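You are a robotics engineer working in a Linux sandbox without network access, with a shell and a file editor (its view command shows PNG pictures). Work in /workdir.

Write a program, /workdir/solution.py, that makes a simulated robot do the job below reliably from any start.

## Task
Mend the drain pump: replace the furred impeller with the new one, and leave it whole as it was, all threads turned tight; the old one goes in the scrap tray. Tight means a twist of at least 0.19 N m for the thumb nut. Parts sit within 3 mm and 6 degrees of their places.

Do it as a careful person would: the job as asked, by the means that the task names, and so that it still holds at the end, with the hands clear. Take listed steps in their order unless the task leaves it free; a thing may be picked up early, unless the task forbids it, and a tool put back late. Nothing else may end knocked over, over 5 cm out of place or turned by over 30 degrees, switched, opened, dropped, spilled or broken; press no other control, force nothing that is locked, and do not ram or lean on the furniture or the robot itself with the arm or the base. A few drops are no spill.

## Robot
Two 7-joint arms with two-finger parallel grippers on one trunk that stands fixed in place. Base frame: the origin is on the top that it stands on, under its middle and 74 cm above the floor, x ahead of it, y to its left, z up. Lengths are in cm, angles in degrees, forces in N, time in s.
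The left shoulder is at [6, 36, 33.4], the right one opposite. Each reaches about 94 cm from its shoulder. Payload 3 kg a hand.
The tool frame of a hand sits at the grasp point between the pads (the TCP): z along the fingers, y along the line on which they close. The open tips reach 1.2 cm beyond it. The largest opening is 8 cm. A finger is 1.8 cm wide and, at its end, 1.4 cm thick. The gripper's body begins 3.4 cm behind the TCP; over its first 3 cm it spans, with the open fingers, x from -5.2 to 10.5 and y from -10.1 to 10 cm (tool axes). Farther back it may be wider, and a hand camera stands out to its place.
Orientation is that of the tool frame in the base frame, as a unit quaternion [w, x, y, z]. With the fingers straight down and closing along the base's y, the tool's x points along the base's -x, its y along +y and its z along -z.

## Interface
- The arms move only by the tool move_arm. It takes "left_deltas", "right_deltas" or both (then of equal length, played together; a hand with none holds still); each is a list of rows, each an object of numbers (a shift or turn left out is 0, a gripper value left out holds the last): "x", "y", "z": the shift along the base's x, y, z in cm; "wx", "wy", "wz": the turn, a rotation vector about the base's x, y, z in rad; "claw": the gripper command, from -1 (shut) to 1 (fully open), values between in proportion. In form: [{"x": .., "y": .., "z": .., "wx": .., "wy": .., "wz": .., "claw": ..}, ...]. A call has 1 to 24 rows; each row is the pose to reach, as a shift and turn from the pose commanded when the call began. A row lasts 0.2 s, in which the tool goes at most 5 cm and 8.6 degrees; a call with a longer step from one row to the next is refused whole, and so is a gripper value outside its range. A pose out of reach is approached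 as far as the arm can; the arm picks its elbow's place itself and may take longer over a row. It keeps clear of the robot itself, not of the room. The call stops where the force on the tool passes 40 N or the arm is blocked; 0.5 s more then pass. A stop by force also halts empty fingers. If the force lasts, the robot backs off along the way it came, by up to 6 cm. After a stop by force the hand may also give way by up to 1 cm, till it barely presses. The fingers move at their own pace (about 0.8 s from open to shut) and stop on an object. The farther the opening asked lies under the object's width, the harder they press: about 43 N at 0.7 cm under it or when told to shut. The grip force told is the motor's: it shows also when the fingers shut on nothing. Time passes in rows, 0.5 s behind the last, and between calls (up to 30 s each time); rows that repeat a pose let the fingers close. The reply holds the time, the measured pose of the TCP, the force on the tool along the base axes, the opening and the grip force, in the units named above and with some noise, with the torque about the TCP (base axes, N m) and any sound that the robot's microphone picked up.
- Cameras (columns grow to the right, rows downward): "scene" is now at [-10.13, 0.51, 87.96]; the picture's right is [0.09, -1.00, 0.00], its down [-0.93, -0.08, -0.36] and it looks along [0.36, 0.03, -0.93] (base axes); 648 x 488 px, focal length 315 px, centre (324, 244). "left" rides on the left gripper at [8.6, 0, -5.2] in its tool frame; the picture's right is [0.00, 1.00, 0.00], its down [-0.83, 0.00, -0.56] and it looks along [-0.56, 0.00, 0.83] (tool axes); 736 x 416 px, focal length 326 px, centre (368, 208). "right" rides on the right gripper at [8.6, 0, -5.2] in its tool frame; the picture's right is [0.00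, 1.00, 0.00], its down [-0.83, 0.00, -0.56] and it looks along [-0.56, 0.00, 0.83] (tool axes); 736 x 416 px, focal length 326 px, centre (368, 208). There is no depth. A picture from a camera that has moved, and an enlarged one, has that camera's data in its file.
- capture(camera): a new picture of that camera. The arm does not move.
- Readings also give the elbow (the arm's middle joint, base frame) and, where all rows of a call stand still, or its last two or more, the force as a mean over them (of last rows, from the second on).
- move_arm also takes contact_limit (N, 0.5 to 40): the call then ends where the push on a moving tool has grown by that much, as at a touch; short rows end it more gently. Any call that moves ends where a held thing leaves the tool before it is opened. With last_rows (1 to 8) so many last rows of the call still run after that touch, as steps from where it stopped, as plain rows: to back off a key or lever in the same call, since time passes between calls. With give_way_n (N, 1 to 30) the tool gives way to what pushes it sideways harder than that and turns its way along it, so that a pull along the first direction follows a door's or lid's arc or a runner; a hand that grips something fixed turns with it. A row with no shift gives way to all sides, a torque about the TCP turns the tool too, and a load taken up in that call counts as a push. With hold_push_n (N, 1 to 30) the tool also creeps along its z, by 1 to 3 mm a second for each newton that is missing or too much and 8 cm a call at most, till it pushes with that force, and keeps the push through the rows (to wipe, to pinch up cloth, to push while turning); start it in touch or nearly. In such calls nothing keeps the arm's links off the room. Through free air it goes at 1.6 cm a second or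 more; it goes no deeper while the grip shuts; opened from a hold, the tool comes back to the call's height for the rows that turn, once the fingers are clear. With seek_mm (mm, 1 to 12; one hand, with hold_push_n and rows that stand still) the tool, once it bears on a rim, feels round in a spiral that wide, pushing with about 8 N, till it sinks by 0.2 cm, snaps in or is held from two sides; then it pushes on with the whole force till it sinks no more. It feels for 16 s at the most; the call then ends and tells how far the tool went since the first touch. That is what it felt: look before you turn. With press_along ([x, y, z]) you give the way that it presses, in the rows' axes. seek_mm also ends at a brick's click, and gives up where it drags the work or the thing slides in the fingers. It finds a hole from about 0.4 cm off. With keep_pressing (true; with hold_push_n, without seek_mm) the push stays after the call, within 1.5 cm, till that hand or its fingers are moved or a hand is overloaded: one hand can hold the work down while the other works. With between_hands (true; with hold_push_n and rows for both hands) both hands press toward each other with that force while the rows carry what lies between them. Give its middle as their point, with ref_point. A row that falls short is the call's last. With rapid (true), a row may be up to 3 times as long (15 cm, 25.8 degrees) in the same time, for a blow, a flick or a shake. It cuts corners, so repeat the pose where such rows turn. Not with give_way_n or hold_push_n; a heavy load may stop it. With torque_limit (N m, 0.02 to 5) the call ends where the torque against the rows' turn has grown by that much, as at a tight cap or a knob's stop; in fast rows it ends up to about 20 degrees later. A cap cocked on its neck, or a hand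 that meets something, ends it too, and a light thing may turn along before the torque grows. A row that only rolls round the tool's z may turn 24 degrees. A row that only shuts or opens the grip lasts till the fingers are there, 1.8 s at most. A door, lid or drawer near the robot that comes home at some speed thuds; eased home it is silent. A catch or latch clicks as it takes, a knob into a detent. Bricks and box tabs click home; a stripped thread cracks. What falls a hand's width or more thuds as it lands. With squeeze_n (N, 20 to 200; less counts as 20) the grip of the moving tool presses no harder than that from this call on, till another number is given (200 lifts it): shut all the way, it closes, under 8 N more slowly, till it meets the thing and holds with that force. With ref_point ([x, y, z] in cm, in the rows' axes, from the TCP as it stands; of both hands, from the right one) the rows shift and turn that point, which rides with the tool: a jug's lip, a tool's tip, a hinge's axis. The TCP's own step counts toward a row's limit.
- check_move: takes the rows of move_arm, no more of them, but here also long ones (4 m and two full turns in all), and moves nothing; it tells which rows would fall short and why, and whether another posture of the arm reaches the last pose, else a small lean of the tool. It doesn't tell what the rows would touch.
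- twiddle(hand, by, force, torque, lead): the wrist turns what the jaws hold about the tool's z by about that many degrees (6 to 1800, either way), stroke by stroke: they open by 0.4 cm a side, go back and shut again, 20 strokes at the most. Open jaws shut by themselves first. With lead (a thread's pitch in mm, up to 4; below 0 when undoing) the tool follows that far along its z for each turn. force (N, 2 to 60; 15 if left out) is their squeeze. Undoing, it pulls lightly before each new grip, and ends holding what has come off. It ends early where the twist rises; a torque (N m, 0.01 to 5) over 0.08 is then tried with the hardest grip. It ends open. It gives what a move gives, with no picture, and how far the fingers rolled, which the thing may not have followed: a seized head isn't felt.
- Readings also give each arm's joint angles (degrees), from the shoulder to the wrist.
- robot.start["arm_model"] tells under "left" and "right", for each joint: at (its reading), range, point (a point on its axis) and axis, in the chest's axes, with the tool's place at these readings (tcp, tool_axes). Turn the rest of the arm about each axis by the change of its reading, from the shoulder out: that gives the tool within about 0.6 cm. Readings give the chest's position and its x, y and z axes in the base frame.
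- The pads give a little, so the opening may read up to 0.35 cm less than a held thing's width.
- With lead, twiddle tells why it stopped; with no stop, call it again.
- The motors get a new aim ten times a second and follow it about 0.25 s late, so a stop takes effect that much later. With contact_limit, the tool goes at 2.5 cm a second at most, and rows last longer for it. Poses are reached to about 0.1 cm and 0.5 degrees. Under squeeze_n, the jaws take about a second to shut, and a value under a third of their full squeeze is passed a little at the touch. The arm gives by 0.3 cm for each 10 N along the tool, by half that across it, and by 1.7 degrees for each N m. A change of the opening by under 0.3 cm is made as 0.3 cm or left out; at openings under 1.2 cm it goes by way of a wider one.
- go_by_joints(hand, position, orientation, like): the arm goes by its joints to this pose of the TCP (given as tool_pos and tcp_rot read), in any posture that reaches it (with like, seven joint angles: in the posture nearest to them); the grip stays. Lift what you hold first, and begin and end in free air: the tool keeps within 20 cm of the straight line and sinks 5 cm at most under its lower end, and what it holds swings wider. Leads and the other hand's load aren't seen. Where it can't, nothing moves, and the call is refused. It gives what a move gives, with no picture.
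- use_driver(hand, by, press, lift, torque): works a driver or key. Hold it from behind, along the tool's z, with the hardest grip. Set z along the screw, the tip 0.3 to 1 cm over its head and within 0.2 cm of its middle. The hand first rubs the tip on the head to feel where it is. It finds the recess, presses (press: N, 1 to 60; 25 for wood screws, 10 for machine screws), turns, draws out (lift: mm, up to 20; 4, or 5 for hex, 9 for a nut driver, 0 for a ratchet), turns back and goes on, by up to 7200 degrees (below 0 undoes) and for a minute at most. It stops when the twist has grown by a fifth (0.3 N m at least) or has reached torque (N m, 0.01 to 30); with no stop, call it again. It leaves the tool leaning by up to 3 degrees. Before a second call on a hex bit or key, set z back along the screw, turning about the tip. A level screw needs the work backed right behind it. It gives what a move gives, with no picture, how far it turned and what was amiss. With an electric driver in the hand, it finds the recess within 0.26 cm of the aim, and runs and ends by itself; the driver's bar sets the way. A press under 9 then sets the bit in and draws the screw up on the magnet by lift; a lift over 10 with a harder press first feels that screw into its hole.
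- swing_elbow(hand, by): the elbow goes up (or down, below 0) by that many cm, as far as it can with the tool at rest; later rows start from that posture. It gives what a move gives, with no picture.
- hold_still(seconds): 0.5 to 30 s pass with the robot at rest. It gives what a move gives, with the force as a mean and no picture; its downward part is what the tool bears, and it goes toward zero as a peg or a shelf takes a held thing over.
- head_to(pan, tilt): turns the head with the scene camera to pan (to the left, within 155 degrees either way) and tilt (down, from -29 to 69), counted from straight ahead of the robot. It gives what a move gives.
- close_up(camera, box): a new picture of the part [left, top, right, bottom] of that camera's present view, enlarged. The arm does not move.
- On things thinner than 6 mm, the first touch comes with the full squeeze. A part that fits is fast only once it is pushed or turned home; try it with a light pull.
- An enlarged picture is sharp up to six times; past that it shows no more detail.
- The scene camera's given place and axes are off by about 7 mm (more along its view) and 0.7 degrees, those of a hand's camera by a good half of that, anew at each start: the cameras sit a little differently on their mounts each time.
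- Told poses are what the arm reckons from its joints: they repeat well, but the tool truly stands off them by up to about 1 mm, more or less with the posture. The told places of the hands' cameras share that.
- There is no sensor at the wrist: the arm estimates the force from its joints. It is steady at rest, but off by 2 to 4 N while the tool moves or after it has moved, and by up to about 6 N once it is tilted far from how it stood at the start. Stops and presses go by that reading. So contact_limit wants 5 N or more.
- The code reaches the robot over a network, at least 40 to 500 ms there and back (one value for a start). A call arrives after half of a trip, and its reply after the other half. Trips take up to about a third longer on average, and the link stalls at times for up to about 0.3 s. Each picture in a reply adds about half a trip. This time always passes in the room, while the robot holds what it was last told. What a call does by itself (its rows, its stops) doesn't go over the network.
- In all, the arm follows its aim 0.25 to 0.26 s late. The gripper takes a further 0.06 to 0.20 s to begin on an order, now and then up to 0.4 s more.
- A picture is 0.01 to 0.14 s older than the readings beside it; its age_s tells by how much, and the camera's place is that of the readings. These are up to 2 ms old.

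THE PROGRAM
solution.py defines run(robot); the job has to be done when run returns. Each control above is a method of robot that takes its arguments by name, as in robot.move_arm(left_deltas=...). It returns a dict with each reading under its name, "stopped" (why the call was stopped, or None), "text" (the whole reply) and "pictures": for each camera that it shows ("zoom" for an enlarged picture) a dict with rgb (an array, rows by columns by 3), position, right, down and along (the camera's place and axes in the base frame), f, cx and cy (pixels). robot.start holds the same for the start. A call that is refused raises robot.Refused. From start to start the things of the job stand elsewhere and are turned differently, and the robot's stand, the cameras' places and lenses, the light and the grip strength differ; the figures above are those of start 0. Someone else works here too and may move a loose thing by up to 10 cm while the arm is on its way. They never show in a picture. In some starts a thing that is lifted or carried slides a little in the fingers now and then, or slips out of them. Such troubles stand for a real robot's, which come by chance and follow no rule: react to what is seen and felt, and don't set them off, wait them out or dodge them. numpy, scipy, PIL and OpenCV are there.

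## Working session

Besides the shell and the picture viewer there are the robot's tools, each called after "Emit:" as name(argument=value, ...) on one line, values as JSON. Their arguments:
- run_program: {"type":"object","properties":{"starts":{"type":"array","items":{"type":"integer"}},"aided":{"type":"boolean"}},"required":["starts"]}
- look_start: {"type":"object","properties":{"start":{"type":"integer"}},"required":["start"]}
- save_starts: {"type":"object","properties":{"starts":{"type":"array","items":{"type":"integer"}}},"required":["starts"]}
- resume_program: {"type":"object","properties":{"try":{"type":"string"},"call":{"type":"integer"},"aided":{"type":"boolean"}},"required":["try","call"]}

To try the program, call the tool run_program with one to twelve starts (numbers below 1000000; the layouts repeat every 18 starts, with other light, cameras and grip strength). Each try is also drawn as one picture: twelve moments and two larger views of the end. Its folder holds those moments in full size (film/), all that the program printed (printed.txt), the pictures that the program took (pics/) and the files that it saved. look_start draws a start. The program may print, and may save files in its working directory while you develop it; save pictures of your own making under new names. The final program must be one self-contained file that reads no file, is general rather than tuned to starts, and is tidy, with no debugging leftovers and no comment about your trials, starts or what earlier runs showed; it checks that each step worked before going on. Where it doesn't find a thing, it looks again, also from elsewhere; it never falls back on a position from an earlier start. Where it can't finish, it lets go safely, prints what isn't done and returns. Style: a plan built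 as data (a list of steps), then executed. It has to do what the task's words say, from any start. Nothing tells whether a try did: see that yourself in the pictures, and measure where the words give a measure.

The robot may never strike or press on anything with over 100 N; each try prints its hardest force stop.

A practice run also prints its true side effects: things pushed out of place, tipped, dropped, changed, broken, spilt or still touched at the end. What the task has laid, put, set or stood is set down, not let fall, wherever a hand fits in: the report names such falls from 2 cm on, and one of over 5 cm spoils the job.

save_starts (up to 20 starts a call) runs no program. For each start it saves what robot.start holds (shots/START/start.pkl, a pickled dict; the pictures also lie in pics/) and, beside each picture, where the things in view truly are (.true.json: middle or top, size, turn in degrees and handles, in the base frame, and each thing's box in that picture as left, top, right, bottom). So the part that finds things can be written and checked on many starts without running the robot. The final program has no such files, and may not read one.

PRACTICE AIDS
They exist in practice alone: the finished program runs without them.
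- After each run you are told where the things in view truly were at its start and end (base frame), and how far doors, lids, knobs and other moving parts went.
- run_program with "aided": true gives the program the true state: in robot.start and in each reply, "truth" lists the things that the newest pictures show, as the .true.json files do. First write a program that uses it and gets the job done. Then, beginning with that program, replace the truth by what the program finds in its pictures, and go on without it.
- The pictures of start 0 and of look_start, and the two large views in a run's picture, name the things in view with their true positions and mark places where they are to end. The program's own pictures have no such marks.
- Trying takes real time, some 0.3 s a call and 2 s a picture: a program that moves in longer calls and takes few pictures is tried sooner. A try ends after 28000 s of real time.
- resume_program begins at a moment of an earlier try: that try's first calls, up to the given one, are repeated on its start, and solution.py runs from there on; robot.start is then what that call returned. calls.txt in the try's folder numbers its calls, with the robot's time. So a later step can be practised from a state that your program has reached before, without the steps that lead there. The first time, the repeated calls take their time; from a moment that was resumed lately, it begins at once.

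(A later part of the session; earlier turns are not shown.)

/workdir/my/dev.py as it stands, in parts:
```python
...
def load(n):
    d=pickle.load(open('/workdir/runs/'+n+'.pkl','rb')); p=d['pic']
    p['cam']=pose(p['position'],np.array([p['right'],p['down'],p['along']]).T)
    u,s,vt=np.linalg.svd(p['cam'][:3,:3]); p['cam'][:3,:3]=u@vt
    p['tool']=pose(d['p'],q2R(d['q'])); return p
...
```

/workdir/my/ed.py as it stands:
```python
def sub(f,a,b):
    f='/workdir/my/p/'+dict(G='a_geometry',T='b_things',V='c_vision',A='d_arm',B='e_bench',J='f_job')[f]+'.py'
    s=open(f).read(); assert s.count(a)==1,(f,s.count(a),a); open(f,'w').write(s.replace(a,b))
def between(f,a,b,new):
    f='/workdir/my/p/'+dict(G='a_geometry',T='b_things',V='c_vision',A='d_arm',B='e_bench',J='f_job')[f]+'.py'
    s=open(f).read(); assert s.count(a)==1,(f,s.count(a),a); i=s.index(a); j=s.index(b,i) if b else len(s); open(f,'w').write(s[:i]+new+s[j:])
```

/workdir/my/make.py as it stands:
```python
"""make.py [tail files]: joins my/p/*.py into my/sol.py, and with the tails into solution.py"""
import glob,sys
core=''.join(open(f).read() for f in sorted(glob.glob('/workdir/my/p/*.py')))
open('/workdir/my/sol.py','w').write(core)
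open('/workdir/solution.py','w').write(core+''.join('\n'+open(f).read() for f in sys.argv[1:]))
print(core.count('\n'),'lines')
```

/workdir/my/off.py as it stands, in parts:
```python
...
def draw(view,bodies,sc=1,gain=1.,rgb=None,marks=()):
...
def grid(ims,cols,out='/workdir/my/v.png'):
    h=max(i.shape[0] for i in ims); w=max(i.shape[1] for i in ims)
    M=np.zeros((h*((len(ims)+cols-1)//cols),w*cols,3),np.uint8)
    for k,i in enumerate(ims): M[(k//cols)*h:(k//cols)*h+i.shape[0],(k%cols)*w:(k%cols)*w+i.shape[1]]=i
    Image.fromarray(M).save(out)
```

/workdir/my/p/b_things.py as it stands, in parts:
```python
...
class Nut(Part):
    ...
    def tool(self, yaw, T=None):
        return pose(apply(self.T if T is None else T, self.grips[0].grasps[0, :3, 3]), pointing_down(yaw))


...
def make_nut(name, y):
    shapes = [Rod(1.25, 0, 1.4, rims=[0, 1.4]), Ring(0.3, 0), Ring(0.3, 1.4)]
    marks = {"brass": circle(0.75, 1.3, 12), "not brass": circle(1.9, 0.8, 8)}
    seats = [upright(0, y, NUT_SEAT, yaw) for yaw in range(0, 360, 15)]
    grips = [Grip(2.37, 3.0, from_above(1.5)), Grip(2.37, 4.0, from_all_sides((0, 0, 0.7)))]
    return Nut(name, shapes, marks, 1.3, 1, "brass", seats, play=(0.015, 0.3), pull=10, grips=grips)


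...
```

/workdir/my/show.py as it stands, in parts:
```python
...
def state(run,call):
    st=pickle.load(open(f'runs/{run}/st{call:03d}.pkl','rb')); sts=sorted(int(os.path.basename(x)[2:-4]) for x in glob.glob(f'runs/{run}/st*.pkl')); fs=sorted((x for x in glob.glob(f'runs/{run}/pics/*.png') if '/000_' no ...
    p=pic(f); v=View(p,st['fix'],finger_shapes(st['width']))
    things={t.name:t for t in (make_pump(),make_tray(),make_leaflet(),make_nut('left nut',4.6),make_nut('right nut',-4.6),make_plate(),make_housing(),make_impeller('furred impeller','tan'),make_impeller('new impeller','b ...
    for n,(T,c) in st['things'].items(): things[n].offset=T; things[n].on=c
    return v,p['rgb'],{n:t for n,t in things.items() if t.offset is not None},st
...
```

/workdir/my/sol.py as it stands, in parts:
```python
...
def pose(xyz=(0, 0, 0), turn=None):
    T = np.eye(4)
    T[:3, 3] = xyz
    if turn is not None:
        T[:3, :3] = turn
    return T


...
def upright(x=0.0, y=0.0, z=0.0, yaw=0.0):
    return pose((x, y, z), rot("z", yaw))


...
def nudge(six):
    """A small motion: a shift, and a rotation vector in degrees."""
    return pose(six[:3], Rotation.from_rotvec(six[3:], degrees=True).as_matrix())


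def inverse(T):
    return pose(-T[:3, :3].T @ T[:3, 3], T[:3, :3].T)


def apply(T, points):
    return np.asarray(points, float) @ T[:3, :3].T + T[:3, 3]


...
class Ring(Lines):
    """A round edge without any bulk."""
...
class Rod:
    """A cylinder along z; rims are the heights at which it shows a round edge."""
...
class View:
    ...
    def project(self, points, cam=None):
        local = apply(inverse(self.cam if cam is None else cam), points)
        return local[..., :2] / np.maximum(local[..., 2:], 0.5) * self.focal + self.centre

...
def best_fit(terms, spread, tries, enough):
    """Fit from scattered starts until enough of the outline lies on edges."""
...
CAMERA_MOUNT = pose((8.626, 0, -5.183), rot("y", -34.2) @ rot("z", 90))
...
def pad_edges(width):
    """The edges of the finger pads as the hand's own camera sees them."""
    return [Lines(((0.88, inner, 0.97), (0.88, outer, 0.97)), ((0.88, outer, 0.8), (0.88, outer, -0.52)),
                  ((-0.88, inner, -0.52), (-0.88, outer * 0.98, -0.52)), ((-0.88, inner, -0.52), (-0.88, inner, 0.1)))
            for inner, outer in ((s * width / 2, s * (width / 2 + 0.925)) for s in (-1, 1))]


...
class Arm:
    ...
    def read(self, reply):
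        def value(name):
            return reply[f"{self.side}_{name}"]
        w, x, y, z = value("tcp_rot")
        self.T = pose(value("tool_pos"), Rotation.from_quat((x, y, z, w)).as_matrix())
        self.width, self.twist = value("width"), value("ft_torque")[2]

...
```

View /workdir/my/v.png

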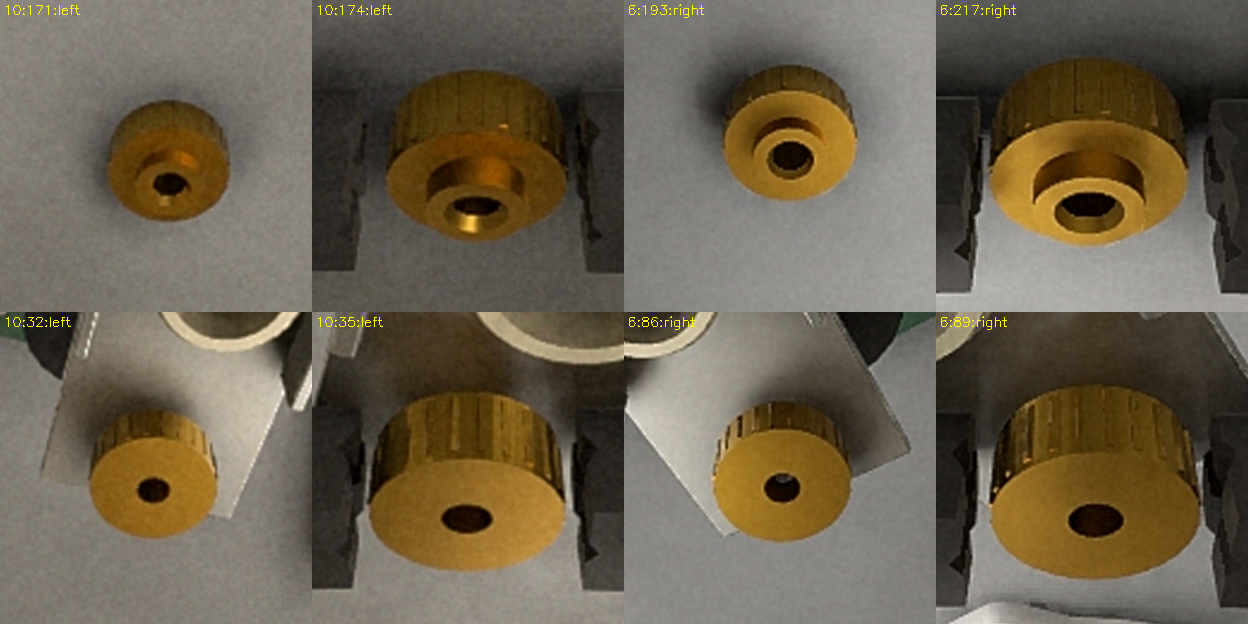

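```bash
cd /workdir; for f in runs/027_start*/log.txt runs/028_start*/log.txt; do grep -B4 "\] calibrate" $f | grep "calibrate\|best_fit" | awk -v f=${f:5:11} '/best_fit/{if($NF!="" ){s[++n]=$(NF-1); l[n]=$0}} /calibrate/{b=""; m=0; for(i=1;i<=n;i++) if(split(l[i],a,",")>8&&s[i]>m){m=s[i]; b=l[i]}; sub(/.*best_fit /,"",b); sub(/ cpu.*/,"",b); gsub(/ /,"",b); print f,$4,$7,$10,$11,$12,$13,$14,$15,$16,$17,b; n=0}'; done | sed 's/cpu.*\[/ [/' | cut -c1-170
```

```text
027_start0/ right 0.03 [-0.078 0. 0.902] [ 0.228 -0.011 -0.043]  [-0.0,0.03,-0.02,0.23,-0.01,-0.04,-0.21,0.41,0.03,-2.0]0.85
027_start12 right 0.01 [ 0.091 0.009 -0.089] [ 0.07 -0.262 0.273] [0.08,0.01,0.0,0.07,-0.26,0.27,0.19,0.47,0.01,-0.16]0.88
027_start14 right -0.00 [-0.133 -0.03 0.011] [ 0.489 0.07 -0.114]  [-0.03,0.08,-0.04,0.49,0.07,-0.11,-0.32,-0.36,-0.0,0.04]0.88
027_start15 right 0.01 [-0.157 -0.046 -0.471] [ 0.336 -0.207 0.081]  [0.05,0.05,-0.03,0.34,-0.21,0.08,-0.27,0.15,0.01,-0.89]0.85
027_start17 right -0.06 [-0.524 0.172 -0.483] [ 0.486 0.148 -0.129]  [-0.04,0.09,-0.03,0.49,0.15,-0.13,-0.25,0.4,-0.06,-0.88]0.81
027_start2/ left -0.03 [-0.141 0.164 -0.316] [ 0.097 -0.129 0.22 ] [0.04,0.01,-0.02,0.1,-0.13,0.22,-0.14,0.17,-0.03,-3.0]0.85
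027_start3/ right -0.01 [-0.07 -0.023 -0.154] [0.193 0.065 0.114]  [0.01,0.03,-0.02,0.19,0.06,0.11,-0.44,0.41,-0.01,0.06]0.87
027_start5/ left -0.10 [ 0.277 0.015 -0.13 ] [0.268 0.025 0.083] [0.0,0.05,-0.01,0.27,0.02,0.08,-0.19,-0.05,-0.1,-2.96]0.73
027_start6/ left -0.19 [-0.395 0.429 -0.136] [-0.698 0.192 -0.436]  [-0.08,-0.11,0.08,-0.7,0.19,-0.43,-0.08,-0.18,-0.19,1.06]0.87
027_start7/ right 0.02 [-0.409 0.098 -0.085] [-0.3 -0.006 -0.095]  [-0.01,-0.05,0.02,-0.3,-0.0,-0.09,-0.02,-0.09,0.02,3.09]0.86
027_start8/ right 0.03 [-0.204 -0.345 0.821] [ 0.231 0.028 -0.501]  [-0.06,0.05,-0.05,0.23,0.03,-0.5,-0.19,-0.28,0.03,1.15]0.89
027_start8/ left -0.02 [ 0.08 -0.073 0.777] [ 0.061 -0.013 0.476] [0.05,0.03,-0.04,0.06,-0.01,0.48,0.08,-0.22,-0.02,-2.06]0.60
027_start9/ right 0.01 [-0.232 0.004 0.404] [-0.104 -0.056 -0.028]  [0.01,-0.02,0.01,-0.1,-0.06,-0.03,-0.31,0.5,0.01,-0.97]0.87
028_start0/ right 0.01 [-0.093 -0.001 0.915] [ 0.231 0.05 -0.092]  [-0.02,0.03,-0.0,0.23,0.05,-0.09,-0.0,0.01,-0.23,0.47,0.01,-0.95]0.83
028_start10 right -0.20 [ 0.021 -0.313 -1.287] [ 0.027 0.126 -0.425] [-0.07,-0.08,-0.31,0.03,0.13,-0.42,0.23,-0.19,-0.28,0.32,-0.2,-0.13]0.85
028_start11 right 0.01 [ 0.021 -0.077 -0.775] [ 0.23 0.315 -0.108] [-0.07,0.04,-0.0,0.23,0.31,-0.11,-0.01,0.01,-0.4,0.18,0.01,-0.88]0.83
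028_start12 right 0.02 [ 0.104 0.001 -0.074] [ 0.04 -0.324 0.301] [0.1,0.01,0.02,0.04,-0.33,0.3,-0.01,0.02,0.07,0.43,0.02,0.78]0.88
028_start13 right 0.01 [ 0.141 -0.132 -0.399] [ 0.043 -0.065 0.013] [0.01,-0.0,0.0,0.04,-0.07,0.01,0.01,0.01,0.09,0.36,0.01,1.01]0.78
028_start14 right -0.01 [-0.117 -0.049 0.012] [ 0.434 0.025 -0.051]  [-0.01,0.06,-0.04,0.43,0.03,-0.05,0.01,0.0,-0.38,-0.35,-0.01,-0.05]0.84
028_start14 left -0.02 [ 0.011 -0.01 -0.276] [-0.166 0.104 -0.186]  [-0.04,-0.02,-0.01,-0.17,0.11,-0.18,0.01,-0.02,-0.17,0.03,-0.02,0.12]0.91
028_start16 right -0.01 [-0.347 -0.319 -0.227] [-0.079 0.013 -0.141]  [-0.01,0.0,0.01,-0.08,0.02,-0.14,-0.01,-0.01,0.1,-0.06,-0.01,2.92]0.84
028_start2/ left -0.03 [-0.13 0.108 -0.349] [-0.08 -0.125 0.283]  [0.05,-0.05,-0.06,-0.08,-0.13,0.28,0.06,-0.03,-0.1,0.21,-0.03,-3.0]0.85
028_start4/ right -0.01 [ 0.546 -0.132 -0.691] [-0.216 0.197 0.083]  [0.24,-0.16,-0.46,-0.22,0.2,0.08,-0.02,0.01,-0.0,0.0,-0.01,0.2]0.86
028_start5/ left -0.02 [ 0.287 0.101 -0.086] [0.386 0.008 0.096]  [0.01,0.13,0.03,0.39,0.01,0.1,-0.01,-0.02,-0.24,-0.03,-0.02,-2.92]0.67
028_start5/ right -0.01 [ 0.157 0.167 -0.479] [ 0.155 -0.278 -0.105] [0.05,0.05,0.05,0.15,-0.28,-0.1,-0.05,0.03,-0.02,-0.17,-0.01,-0.06]0.89
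028_start6/ left -0.07 [-0.385 0.608 -0.154] [-0.414 0.168 -0.372]  [-0.07,0.08,0.06,-0.41,0.17,-0.37,-0.11,-0.06,-0.07,-0.14,-0.07,1.96]0.87
028_start8/ right -0.01 [-0.185 -0.356 0.836] [ 0.278 0.045 -0.531]  [-0.52,0.02,-0.12,0.28,0.04,-0.53,0.04,0.0,0.26,0.07,-0.01,0.18]0.79
```

```bash
cd /workdir; grep -B6 "\] calibrate" runs/028_start10/log.txt | cut -c1-160 | grep -v " mv "; cat > my/o6.py <<'EOF'
from show import *
ims=[]
for run,c in (('028_start10',24),('028_start6',24),('028_start0',24)):
    v,rgb,th,st=state(run,c)
    line=[l for l in open(f'runs/{run}/log.txt') if '] calibrate' in l][0]
    n=[float(x) for x in re.findall(r'-?\d+\.\d*',line.split(')')[1])]
    v.cam=v.told@nudge(np.array(n[:6])); v.hand=([],np.eye(4))
    im=draw(v,[(pad_edges(st['width']),v.tool)],sc=4,rgb=rgb,gain=2.5)
    for s in (-1,1):
        u,w=(v.project(apply(v.tool,(0,s*4.4,0.2)))*4).astype(int); ims.append(im[w-170:w+170,u-200:u+200])
grid([ims[k] for k in (0,2,4,1,3,5)],3)
EOF
python3 my/o6.py
```

```text
[28 55s]   pic
[28 55s] best_fit [0.09, -0.23, -0.97, 0.0, -0.0, -0.0, -0.0, 0.0] 0.96 cpu0.2
[28 55s] sweep pump (31.25 6.62 0.00 y0.0 l0.0) 2.04 cpu0.9
[28 55s] best_fit [-0.07, -0.08, -0.31, 0.03, 0.13, -0.42, 0.23, -0.19, -0.28, 0.32, -0.2, -0.13] 0.85 cpu0.6
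[28 55s] best_fit [-0.07, -0.09, -0.3, -0.0, 0.13, -0.42, 0.22, -0.18, 0.27, -0.32, -0.19, -0.06] 0.71 cpu0.6
[28 55s] calibrate right (30.97 6.94 -0.20 y-0.1 l0.0) [ 0.021 -0.313 -1.287] [ 0.027  0.126 -0.425] cpu2.5
```

View /workdir/my/v.png

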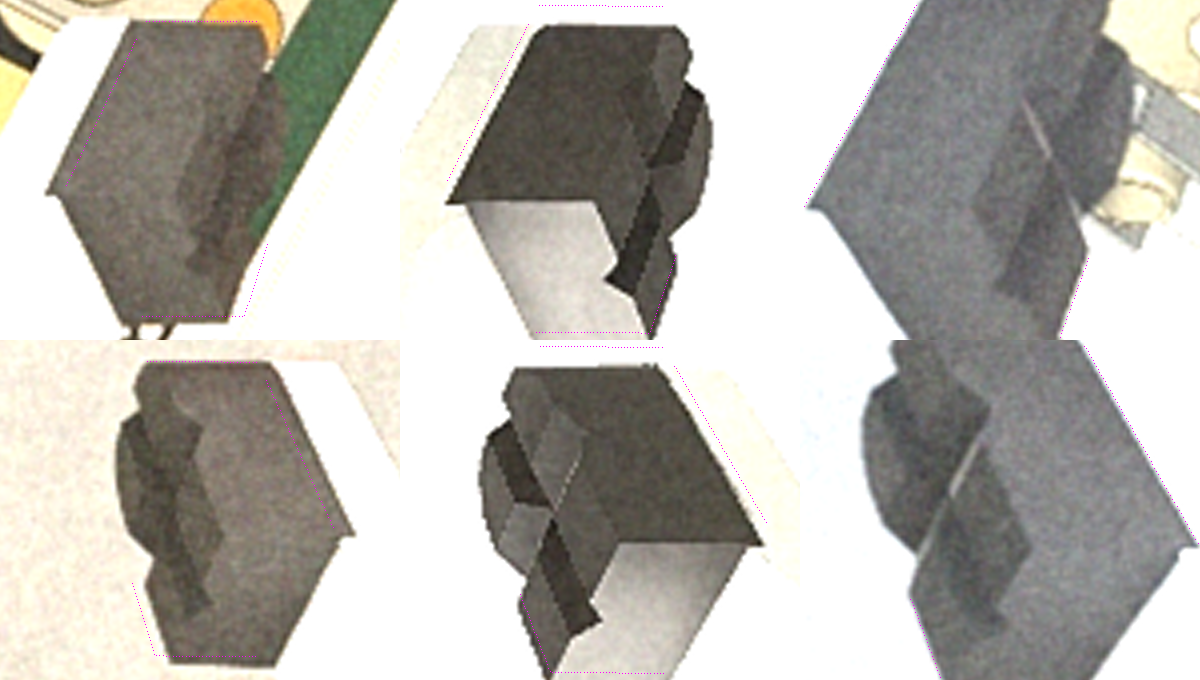

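```bash
cd /workdir; cat > /tmp/e.py <<'EOF'
import sys; sys.path.insert(0,'/workdir/my')
from ed import *
sub('T','shapes = [Rod(1.25, 0, 1.4, rims=[0, 1.4]), Ring(0.3, 0), Ring(0.3, 1.4)]','shapes = [Rod(1.25, 0.4, 1.4, rims=[0.4, 1.4]), Rod(0.66, 0, 0.4, rims=[0]), Ring(0.45, 0), Ring(0.3, 1.4)]')
EOF
python3 /tmp/e.py; python3 my/make.py; cat > my/o7.py <<'EOF'
from show import *
from scipy.optimize import least_squares
def cal_views(run,nth=0):
    L=open(f'runs/{run}/log.txt').read().split('\n'); i=[k for k,l in enumerate(L) if '] calibrate' in l][nth]
    calls=[int(l[1:].split()[0]) for l in L[:i] if l.endswith('  pic')][-3:]
    out=[state(run,c) for c in calls]
    n=[float(x) for x in re.findall(r'-?\d+\.\d*',L[i])]
    return [o[0] for o in out],out[-1][2],out[-1][3],upright(n[0],n[1],0,n[3]),nudge(np.array(n[5:11]))
if __name__=='__main__':
  for run in sys.argv[1:]:
    views,th,st,T,fix=cal_views(run); pump=th['pump']
    pieces=[(pump.shapes,np.eye(4))]+[(t.shapes,inverse(pump.T)@t.T) for t in th.values() if t.on=='pump']
    f0=views[0].focal; res=[]
    for k in (0.97,0.98,0.99,1.0,1.01,1.02,1.03):
        for v in views: v.focal=f0*k
        pads=lambda fix:[(v,pad_edges(st['width']),lambda x,v=v:(v.told@fix@nudge(x[:6]),v.tool),[]) for v in views]
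        x,_=best_fit(pads(np.eye(4)),(0.3,0.3,0.5,0.01,0.01,0.01),40,0.9); fx=nudge(x)
        terms=pads(fx)+[(v,s,lambda x,v=v,o=o:(v.told@fx@nudge(x[:6]),T@upright(*x[6:])@o),[(a,T@b) for a,b in pieces if a is not s]) for v in views for s,o in pieces]
        x,sup=best_fit(terms,(0.15,0.1,0.15,0.5,0.5,0.5,0.1,0.1,0.2,0.3),3,0.8)
        res.append(f'{sup:.2f}/{x[8]:+.2f}')
    print(run,round(f0,1),*res)
EOF
python3 my/o7.py 028_start10 028_start6 028_start0 028_start5 028_start13 028_start8 027_start17
```

```text
1541 lines
028_start10 326.2 0.84/-0.11 0.83/-0.17 0.83/-0.22 0.82/-0.27 0.81/-0.29 0.82/-0.31 0.81/-0.36
028_start6 326.2 0.82/-0.02 0.85/-0.08 0.86/-0.13 0.87/-0.19 0.88/-0.26 0.87/-0.33 0.86/-0.40
028_start0 326.2 0.81/+0.22 0.84/+0.15 0.86/+0.09 0.87/+0.02 0.84/-0.04 0.81/-0.11 0.79/-0.17
028_start5 326.2 0.67/+0.16 0.69/+0.10 0.70/+0.03 0.70/-0.05 0.71/-0.12 0.70/-0.20 0.68/-0.27
028_start13 326.2 0.78/+0.23 0.80/+0.16 0.82/+0.09 0.82/+0.03 0.80/-0.04 0.78/-0.10 0.74/-0.17
028_start8 326.2 0.87/+0.22 0.89/+0.15 0.90/+0.09 0.90/+0.03 0.89/-0.03 0.87/-0.10 0.84/-0.14
027_start17 326.2 0.80/+0.16 0.81/+0.09 0.83/+0.02 0.83/-0.05 0.82/-0.11 0.80/-0.17 0.76/-0.23
```

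```bash
cd /workdir; cat > my/o8.py <<'EOF'
from o7 import *
for a in sys.argv[1:]:
    run,x0,y0,yw=a.split(':'); T=upright(float(x0),float(y0),0,float(yw))
    views,th,st,_,fix=cal_views(run); pump=th['pump']
    pieces=[(pump.shapes,np.eye(4))]+[(t.shapes,inverse(pump.T)@t.T) for t in th.values() if t.on=='pump']
    near=[state(run,c) for c in (32,35)]
    allv=views+[n[0] for n in near]
    def cam(v,x): return v.told@fix@nudge(x[:6])@np.diag([1+x[6],1+x[6],1,1])
    for label,fs,pad in (('f fixed',1e-5,0),('f free',0.02,0),('f free+pads',0.02,1)):
        terms=[(v,s,lambda x,v=v,o=o:(cam(v,x),T@upright(*x[7:])@o),[(a,T@b) for a,b in pieces if a is not s]) for v in allv for s,o in pieces]
        if pad: terms+=[(v,pad_edges(st['width']),lambda x,v=v:(cam(v,x),v.tool),[]) for v in views]
        x,sup=best_fit(terms,(0.15,0.15,0.3,0.5,0.5,0.5,fs,0.05,0.05,0.2,0.1),4,0.9)
        F=fix@nudge(x[:6]); print(run,label,f'{sup:.2f}',F[:3,3],x[3:6],f'f{x[6]:+.3f}',x[7:])
        if not pad:
            terms=[(v,pad_edges(st['width']),lambda y,v=v:(cam(v,x),v.tool@pose(y)),[]) for v in views]
            print('    pads off',*best_fit(terms,(0.3,0.1,0.3),40,0.95))
EOF
python3 my/o8.py 028_start10:31:7:0 028_start6:21:-3:0 028_start0:26:7:0 028_start13:26:2:0 028_start8:31:7:0
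```

```text
028_start10 f fixed 0.88 [ 0.11 -0.27 -1.52] [-0.16 -0.19  0.18] f-0.000 [-0.01 -0.05 -0.   -0.27]
    pads off [ 0.32  0.03 -0.45] 1.0
028_start10 f free 0.88 [ 0.1  -0.27 -1.51] [-0.15 -0.18  0.18] f-0.001 [-0.01 -0.05 -0.   -0.27]
    pads off [ 0.32  0.03 -0.45] 1.0
028_start10 f free+pads 0.85 [ 0.1  -0.39 -1.32] [-0.14 -0.18  0.17] f-0.002 [-0.01 -0.05 -0.23 -0.26]
028_start6 f fixed 0.88 [-0.39  0.66 -0.22] [ 0.02  0.   -0.04] f+0.000 [-0.03 -0.05  0.    0.  ]
    pads off [-0.13 -0.   -0.14] 1.0
028_start6 f free 0.88 [-0.39  0.66 -0.22] [ 0.02  0.01 -0.04] f+0.000 [-0.03 -0.05  0.    0.  ]
    pads off [-0.13 -0.   -0.14] 1.0
028_start6 f free+pads 0.89 [-0.39  0.47 -0.22] [-0.08  0.01 -0.03] f+0.008 [-0.02 -0.05 -0.25 -0.02]
028_start0 f fixed 0.83 [-0.05  0.03  0.92] [ 0.08 -0.11  0.1 ] f-0.000 [0.02 0.03 0.02 0.  ]
    pads off [-0.03  0.02  0.01] 0.9907407407407407
028_start0 f free 0.83 [-0.05  0.03  0.92] [ 0.07 -0.11  0.1 ] f-0.000 [0.02 0.03 0.02 0.  ]
    pads off [-0.03  0.02  0.01] 0.9907407407407407
028_start0 f free+pads 0.84 [-0.05  0.01  0.92] [ 0.05 -0.11  0.15] f-0.001 [ 0.02  0.02  0.02 -0.04]
028_start13 f fixed 0.82 [ 0.2  -0.14 -0.34] [ 0.12 -0.12  0.15] f+0.000 [-0.02 -0.02 -0.07 -0.19]
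    pads off [-0.    0.02  0.06] 0.9313725490196079
028_start13 f free 0.82 [ 0.2  -0.14 -0.36] [ 0.12 -0.13  0.14] f+0.002 [-0.02 -0.02 -0.07 -0.18]
    pads off [-0.    0.02  0.06] 0.9313725490196079
028_start13 f free+pads 0.81 [ 0.19 -0.1  -0.43] [ 0.1  -0.13  0.2 ] f+0.002 [-0.02 -0.01  0.01 -0.22]
028_start8 f fixed 0.89 [-0.14 -0.36  0.83] [-0.02 -0.13  0.16] f-0.000 [-0.02 -0.    0.    0.02]
    pads off [0.02 0.02 0.01] 1.0
028_start8 f free 0.89 [-0.14 -0.36  0.83] [-0.02 -0.13  0.16] f+0.000 [-0.02 -0.    0.    0.02]
    pads off [0.02 0.02 0.01] 1.0
028_start8 f free+pads 0.89 [-0.15 -0.34  0.81] [-0.01 -0.13  0.22] f+0.000 [-0.01  0.    0.03 -0.02]
```

```bash
cd /workdir; cat > my/o6.py <<'EOF'
from show import *
ims=[]
for run,cs,n in (('028_start10',(24,32,174),[0.11,-0.27,-1.52,0.027-.16,.126-.19,-.425+.18]),('028_start6',(24,32,217),[-.39,.66,-.22,-.39,.17,-.41])):
  for c in cs:
    v,rgb,th,st=state(run,c)
    v.cam=v.told@nudge(np.array(n)); v.hand=([],np.eye(4))
    terms=[(v,pad_edges(st['width']),lambda y,v=v:(v.cam,v.tool@pose(y)),[])]
    print(run,c,st['width'],*best_fit(terms,(0.3,0.1,0.3),60,0.97))
    im=draw(v,[(pad_edges(st['width']),v.tool)],sc=1,rgb=rgb,gain=1.8)
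    ims.append(im[130:400,160:580])
grid(ims,3)
EOF
python3 my/o6.py; cat runs/028_start10/pics/*right.json | head -c 900
```

```text
028_start10 24 8.0 [ 0.32  0.03 -0.44] 1.0
028_start10 32 2.98 [ 0.3   0.04 -0.43] 1.0
028_start10 174 3.0 [ 0.31  0.04 -0.44] 0.975
028_start6 24 8.0 [-0.13 -0.   -0.14] 1.0
028_start6 32 3.04 [-0.14 -0.01 -0.13] 1.0
028_start6 217 2.99 [-0.1  -0.01 -0.14] 1.0
{"position": [47.22, -7.21, 36.27], "right": [0.0025, 1.0, -0.0003], "down": [0.8283, -0.002, 0.5602], "along": [0.5602, -0.0017, -0.8283], "f": 326.2, "cx": 368.0, "cy": 208.0, "age_s": 0.038}{"position": [25.46, -24.57, 53.1], "right": [-0.7122, 0.702, -0.0017], "down": [0.674, 0.6845, 0.2776], "along": [0.196, 0.1965, -0.9607], "f": 326.2, "cx": 368.0, "cy": 208.0, "age_s": 0.035}{"position": [34.47, -24.72, 53.53], "right": [-0.7107, -0.7034, 0.0042], "down": [-0.6737, 0.6823, 0.2838], "along": [-0.2024, 0.1989, -0.9589], "f": 326.2, "cx": 368.0, "cy": 208.0, "age_s": 0.035}{"position": [30.14, -26.49, 53.6], "right": [-1.0, 0.0007, 0.0012], "down": [0.001, 0.9608, 0.2773], "along": [-0.001, 0.2773, -0.9608], "f": 326.2, "cx": 368.0, "cy": 208.0, "age_s": 0.034}{"position": [35.24, -9.43, 33.0], "right": [-0.9666, -0.2563, 0.0018], "down": [-0.2119, 0.8029, 0.5573], "along": [-0.1443
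```

View /workdir/my/v.png

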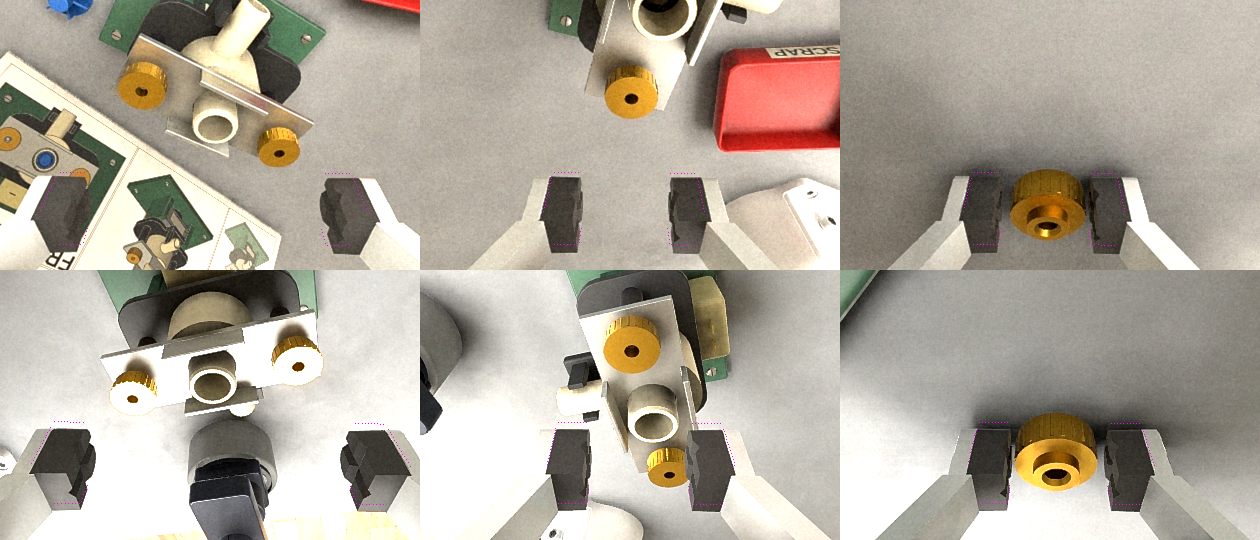

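```bash
cd /workdir; cat > my/o9.py <<'EOF'
from o7 import *
for a in sys.argv[1:]:
    run,x0,y0,yw,calls=a.split(':'); T=upright(float(x0),float(y0),0,float(yw))
    views,th,st,_,fix=cal_views(run); pump=th['pump']
    pieces=[(pump.shapes,np.eye(4))]+[(t.shapes,inverse(pump.T)@t.T) for t in th.values() if t.on=='pump']
    for c in eval(calls):
        v,_,_,s=state(run,c)
        x,sup=best_fit([(v,pad_edges(s['width']),lambda x:(v.told@nudge(x),v.tool),[])],(0.3,0.3,0.5,0.01,0.01,0.01),60,0.97)
        cam=v.told@nudge(x)
        out=[]
        for some in (pieces[:1],pieces[1:]):
            terms=[(v,sh,lambda y,o=o:(cam,T@nudge(y)@o),[(a,T@b) for a,b in pieces if a is not sh]) for sh,o in some]
            y,sp=best_fit(terms,(0.3,0.3,0.3,0.01,0.01,0.5),20,0.9)
            out+=[y[:3],(cam[:3,:3].T@T[:3,:3]@y[:3]),round(sp,2)]
        print(run,c,x[:3],round(sup,2),'|',*out)
EOF
python3 my/o9.py "028_start10:31:7:0:(10,12,14,20,24,28,32,35)" "028_start6:21:-3:0:(20,24,28,32,35)"  "028_start0:26:7:0:(20,24,28,32,35)"
```

```text
028_start10 10 [ 0.04  0.1  -0.11] 1.0 | [0.13 0.19 0.04] [ 0.23 -0.02 -0.05] 0.89 [0.02 0.18 0.07] [ 0.14 -0.09 -0.1 ] 0.89
028_start10 12 [ 0.04  0.1  -0.1 ] 1.0 | [-0.02  0.08 -0.04] [-0.07 -0.05  0.03] 0.91 [0.01 0.09 0.08] [-0.06 -0.05 -0.09] 0.92
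028_start10 14 [ 0.04  0.1  -0.1 ] 1.0 | [ 0.07  0.09 -0.01] [ 0.07 -0.09 -0.02] 0.89 [0.05 0.15 0.15] [ 0.05 -0.1  -0.18] 0.86
028_start10 20 [ 0.09 -0.23 -0.97] 0.97 | [-0.15  0.18 -0.5 ] [ 0.1  -0.1   0.53] 0.81 [-0.07  0.23 -0.45] [ 0.01 -0.05  0.51] 0.91
028_start10 24 [ 0.09 -0.23 -0.98] 0.97 | [ 0.24  0.12 -0.51] [-0.01 -0.06  0.57] 0.97 [ 0.27  0.11 -0.51] [-0.03 -0.05  0.58] 0.79
028_start10 28 [ 0.09 -0.23 -0.96] 0.97 | [-0.28 -0.1  -0.38] [0.1  0.02 0.47] 0.9 [-0.31 -0.06 -0.45] [0.05 0.   0.54] 0.94
028_start10 32 [ 0.07 -0.23 -0.99] 1.0 | [-0.11  0.01 -0.15] [ 0.11 -0.05  0.14] 0.9 [-0.07  0.23 -0.41] [ 0.01 -0.03  0.47] 0.95
028_start10 35 [ 0.08 -0.22 -0.97] 0.95 | [-0.13  0.06 -0.25] [ 0.11 -0.06  0.26] 0.93 [-0.08  0.28 -0.44] [ 0.   -0.    0.53] 0.87
028_start6 20 [-0.31  0.53 -0.21] 0.87 | [ 0.04  0.21 -0.23] [-0.07 -0.3   0.08] 0.95 [ 0.09  0.16 -0.21] [ 0.   -0.27  0.07] 0.9
028_start6 24 [-0.31  0.53 -0.21] 0.91 | [ 0.23 -0.16 -0.07] [ 0.09 -0.26 -0.09] 0.92 [ 0.13 -0.11 -0.17] [ 0.07 -0.23  0.06] 0.9
028_start6 28 [-0.31  0.53 -0.22] 0.98 | [-0.21  0.16 -0.1 ] [-0.03 -0.27 -0.07] 0.92 [-0.09  0.06 -0.21] [-0.03 -0.2   0.11] 0.82
028_start6 32 [-0.32  0.53 -0.22] 1.0 | [ 0.01  0.19 -0.17] [-0.04 -0.25  0.03] 0.94 [ 0.    0.11 -0.19] [-0.03 -0.19  0.1 ] 0.91
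028_start6 35 [-0.32  0.52 -0.22] 1.0 | [ 0.02  0.07 -0.17] [-0.   -0.16  0.1 ] 0.94 [-0.02  0.06 -0.16] [-0.04 -0.13  0.1 ] 0.9
028_start0 20 [-0.08 -0.03  0.92] 1.0 | [-0.04  0.16 -0.08] [-0.    0.09  0.16] 0.88 [0.05 0.04 0.15] [-0.06  0.1  -0.11] 0.86
028_start0 24 [-0.07 -0.03  0.91] 0.97 | [0.09 0.07 0.03] [0.02 0.11 0.04] 0.93 [0.04 0.04 0.03] [0.01 0.07 0.  ] 0.84
028_start0 28 [-0.07 -0.03  0.93] 1.0 | [-0.06 -0.   -0.05] [0.   0.03 0.07] 0.83 [0.01 0.03 0.07] [-0.03  0.03 -0.06] 0.91
028_start0 32 [-0.08 -0.03  0.94] 1.0 | [ 0.01  0.17 -0.12] [-0.05  0.07  0.19] 0.96 [0.04 0.04 0.06] [-0.05  0.06 -0.04] 0.92
028_start0 35 [-0.08 -0.03  0.93] 1.0 | [ 0.02  0.13 -0.01] [-0.06  0.09  0.07] 0.95 [0.05 0.03 0.01] [-0.06  0.01 -0.  ] 0.74
```

```bash
cd /workdir; cat > /tmp/t.py <<'EOF'
import sys; sys.path.insert(0,'/workdir/my')
from off import *
for s in range(38):
    st=pickle.load(open(f'/workdir/shots/{s}/start.pkl','rb')); out=[]
    for side in ('left','right'):
        p=st['pictures'][side]; axes=np.array([p['right'],p['down'],p['along']]).T
        told=pose(p['position'],Rotation.from_matrix(axes).as_matrix()); w,x,y,z=st[side+'_tcp_rot']
        T=pose(st[side+'_tool_pos'],Rotation.from_quat((x,y,z,w)).as_matrix())
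        D=inverse(T@CAMERA_MOUNT)@told; out.append(np.r_[D[:3,3],Rotation.from_matrix(D[:3,:3]).as_rotvec(degrees=True),p['f']-326.2])
    if np.abs(np.array(out)[:,:3]).max()>0.05 or s<3: print(s,*out)
EOF
python3 /tmp/t.py
```

```text
0 [-0.    0.06  0.03  0.04  0.06 -0.01  0.  ] [ 0.03 -0.03 -0.04  0.04  0.01 -0.02  0.  ]
1 [-0.07  0.01  0.01  0.04  0.03 -0.06  0.  ] [ 0.   -0.05 -0.03 -0.05 -0.01 -0.01  0.  ]
2 [-0.08  0.    0.   -0.01  0.08  0.05  0.  ] [ 0.04 -0.   -0.02  0.06  0.07  0.13  0.  ]
3 [-0.03 -0.04 -0.04  0.14  0.    0.09  0.  ] [ 0.   -0.   -0.06  0.11  0.01  0.03  0.  ]
5 [-0.    0.06  0.02  0.05 -0.06  0.03  0.  ] [-0.02 -0.02 -0.02  0.07 -0.09  0.06  0.  ]
6 [-0.05 -0.27 -0.07 -0.1  -0.02  0.1   0.  ] [ 0.01  0.02 -0.01 -0.09  0.01  0.05  0.  ]
7 [-0.04 -0.03 -0.05  0.08 -0.01  0.04  0.  ] [ 0.02  0.02 -0.02 -0.01 -0.06  0.09  0.  ]
8 [-0.06  0.05  0.   -0.03  0.05  0.02  0.  ] [ 0.01 -0.   -0.04 -0.05  0.04  0.02  0.  ]
9 [ 0.01  0.08  0.01 -0.04 -0.06 -0.03  0.  ] [-0.01 -0.04 -0.01 -0.09 -0.04 -0.05  0.  ]
10 [ 0.01  0.06  0.05  0.03 -0.   -0.05  0.  ] [-0.03  0.01  0.55  0.13  0.03 -0.08  0.  ]
11 [-0.05  0.06  0.03 -0.02  0.03  0.1   0.  ] [-0.02  0.01 -0.04 -0.03  0.08  0.02  0.  ]
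12 [-0.04 -0.04 -0.05  0.03 -0.01  0.03  0.  ] [ 0.02  0.04 -0.02  0.02 -0.02  0.02  0.  ]
13 [ 0.01  0.08  0.06 -0.04  0.01  0.05  0.  ] [-0.01 -0.    0.01  0.03  0.04 -0.04  0.  ]
14 [ 0.02 -0.07 -0.08 -0.01 -0.01  0.02  0.  ] [ 0.    0.03 -0.03 -0.    0.01  0.03  0.  ]
16 [-0.02 -0.01 -0.06  0.03  0.11  0.1   0.  ] [ 0.01  0.01 -0.05  0.01  0.12  0.05  0.  ]
18 [ 0.06 -0.02 -0.03  0.01 -0.02 -0.02  0.  ] [-0.01 -0.02 -0.02 -0.03 -0.02 -0.06  0.  ]
19 [-0.08  0.03 -0.01 -0.05  0.01  0.02  0.  ] [ 0.02 -0.02  0.02 -0.14 -0.04  0.02  0.  ]
20 [-0.06  0.   -0.07  0.1  -0.04  0.03  0.  ] [ 0.01  0.01 -0.02  0.13  0.03  0.07  0.  ]
21 [ 0.02 -0.04 -0.06 -0.06  0.02 -0.02  0.  ] [ 0.01 -0.01 -0.03 -0.05  0.06  0.01  0.  ]
22 [-0.07  0.01 -0.   -0.03 -0.19 -0.04  0.  ] [ 0.03 -0.02  0.   -0.04 -0.21 -0.    0.  ]
23 [ 0.06  0.01 -0.04 -0.    0.01  0.03  0.  ] [ 0.01  0.01 -0.05  0.06  0.04  0.03  0.  ]
24 [-0.07 -0.02 -0.02 -0.05  0.06  0.06  0.  ] [ 0.02 -0.02 -0.02 -0.02  0.03  0.1   0.  ]
25 [ 0.06 -0.03 -0.05  0.07 -0.08  0.03  0.  ] [ 0.01 -0.02 -0.02 -0.   -0.07  0.01  0.  ]
26 [ 0.05 -0.09 -0.07 -0.04 -0.02 -0.01  0.  ] [ 0.01 -0.    0.01 -0.04 -0.02 -0.09  0.  ]
27 [-0.09 -0.02 -0.02 -0.05  0.05  0.03  0.  ] [ 0.02 -0.02 -0.01 -0.07  0.01 -0.02  0.  ]
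28 [ 0.08  0.03  0.    0.01 -0.01 -0.04  0.  ] [-0.03  0.01 -0.04  0.03  0.01 -0.05  0.  ]
29 [ 0.01  0.06  0.01 -0.04  0.03  0.05  0.  ] [-0.02 -0.    0.14 -0.03 -0.04  0.12  0.  ]
30 [ 0.04 -0.07 -0.08 -0.01 -0.09 -0.04  0.  ] [-0.03  0.    0.01  0.01 -0.08 -0.04  0.  ]
31 [-0.06 -0.01 -0.01  0.07  0.03  0.01  0.  ] [ 0.02  0.01  0.01  0.03  0.   -0.02  0.  ]
32 [-0.09 -0.04 -0.04 -0.02  0.    0.05  0.  ] [-0.   -0.01 -0.01 -0.04 -0.04  0.1   0.  ]
33 [0.06 0.06 0.02 0.02 0.03 0.05 0.  ] [-0.03 -0.01 -0.02 -0.02  0.06 -0.    0.  ]
34 [ 0.04 -0.05 -0.07  0.02 -0.05  0.08  0.  ] [-0.02  0.03  0.01  0.01  0.05  0.05  0.  ]
35 [ 0.03  0.08  0.01 -0.03 -0.05 -0.    0.  ] [-0.01 -0.04 -0.04 -0.07  0.03  0.    0.  ]
36 [-0.04 -0.04 -0.06 -0.03 -0.06  0.    0.  ] [ 0.02 -0.02 -0.02 -0.04  0.   -0.03  0.  ]
37 [ 0.05 -0.07 -0.05  0.04  0.01 -0.01  0.  ] [-0.03  0.02 -0.02  0.03 -0.   -0.02  0.  ]
```

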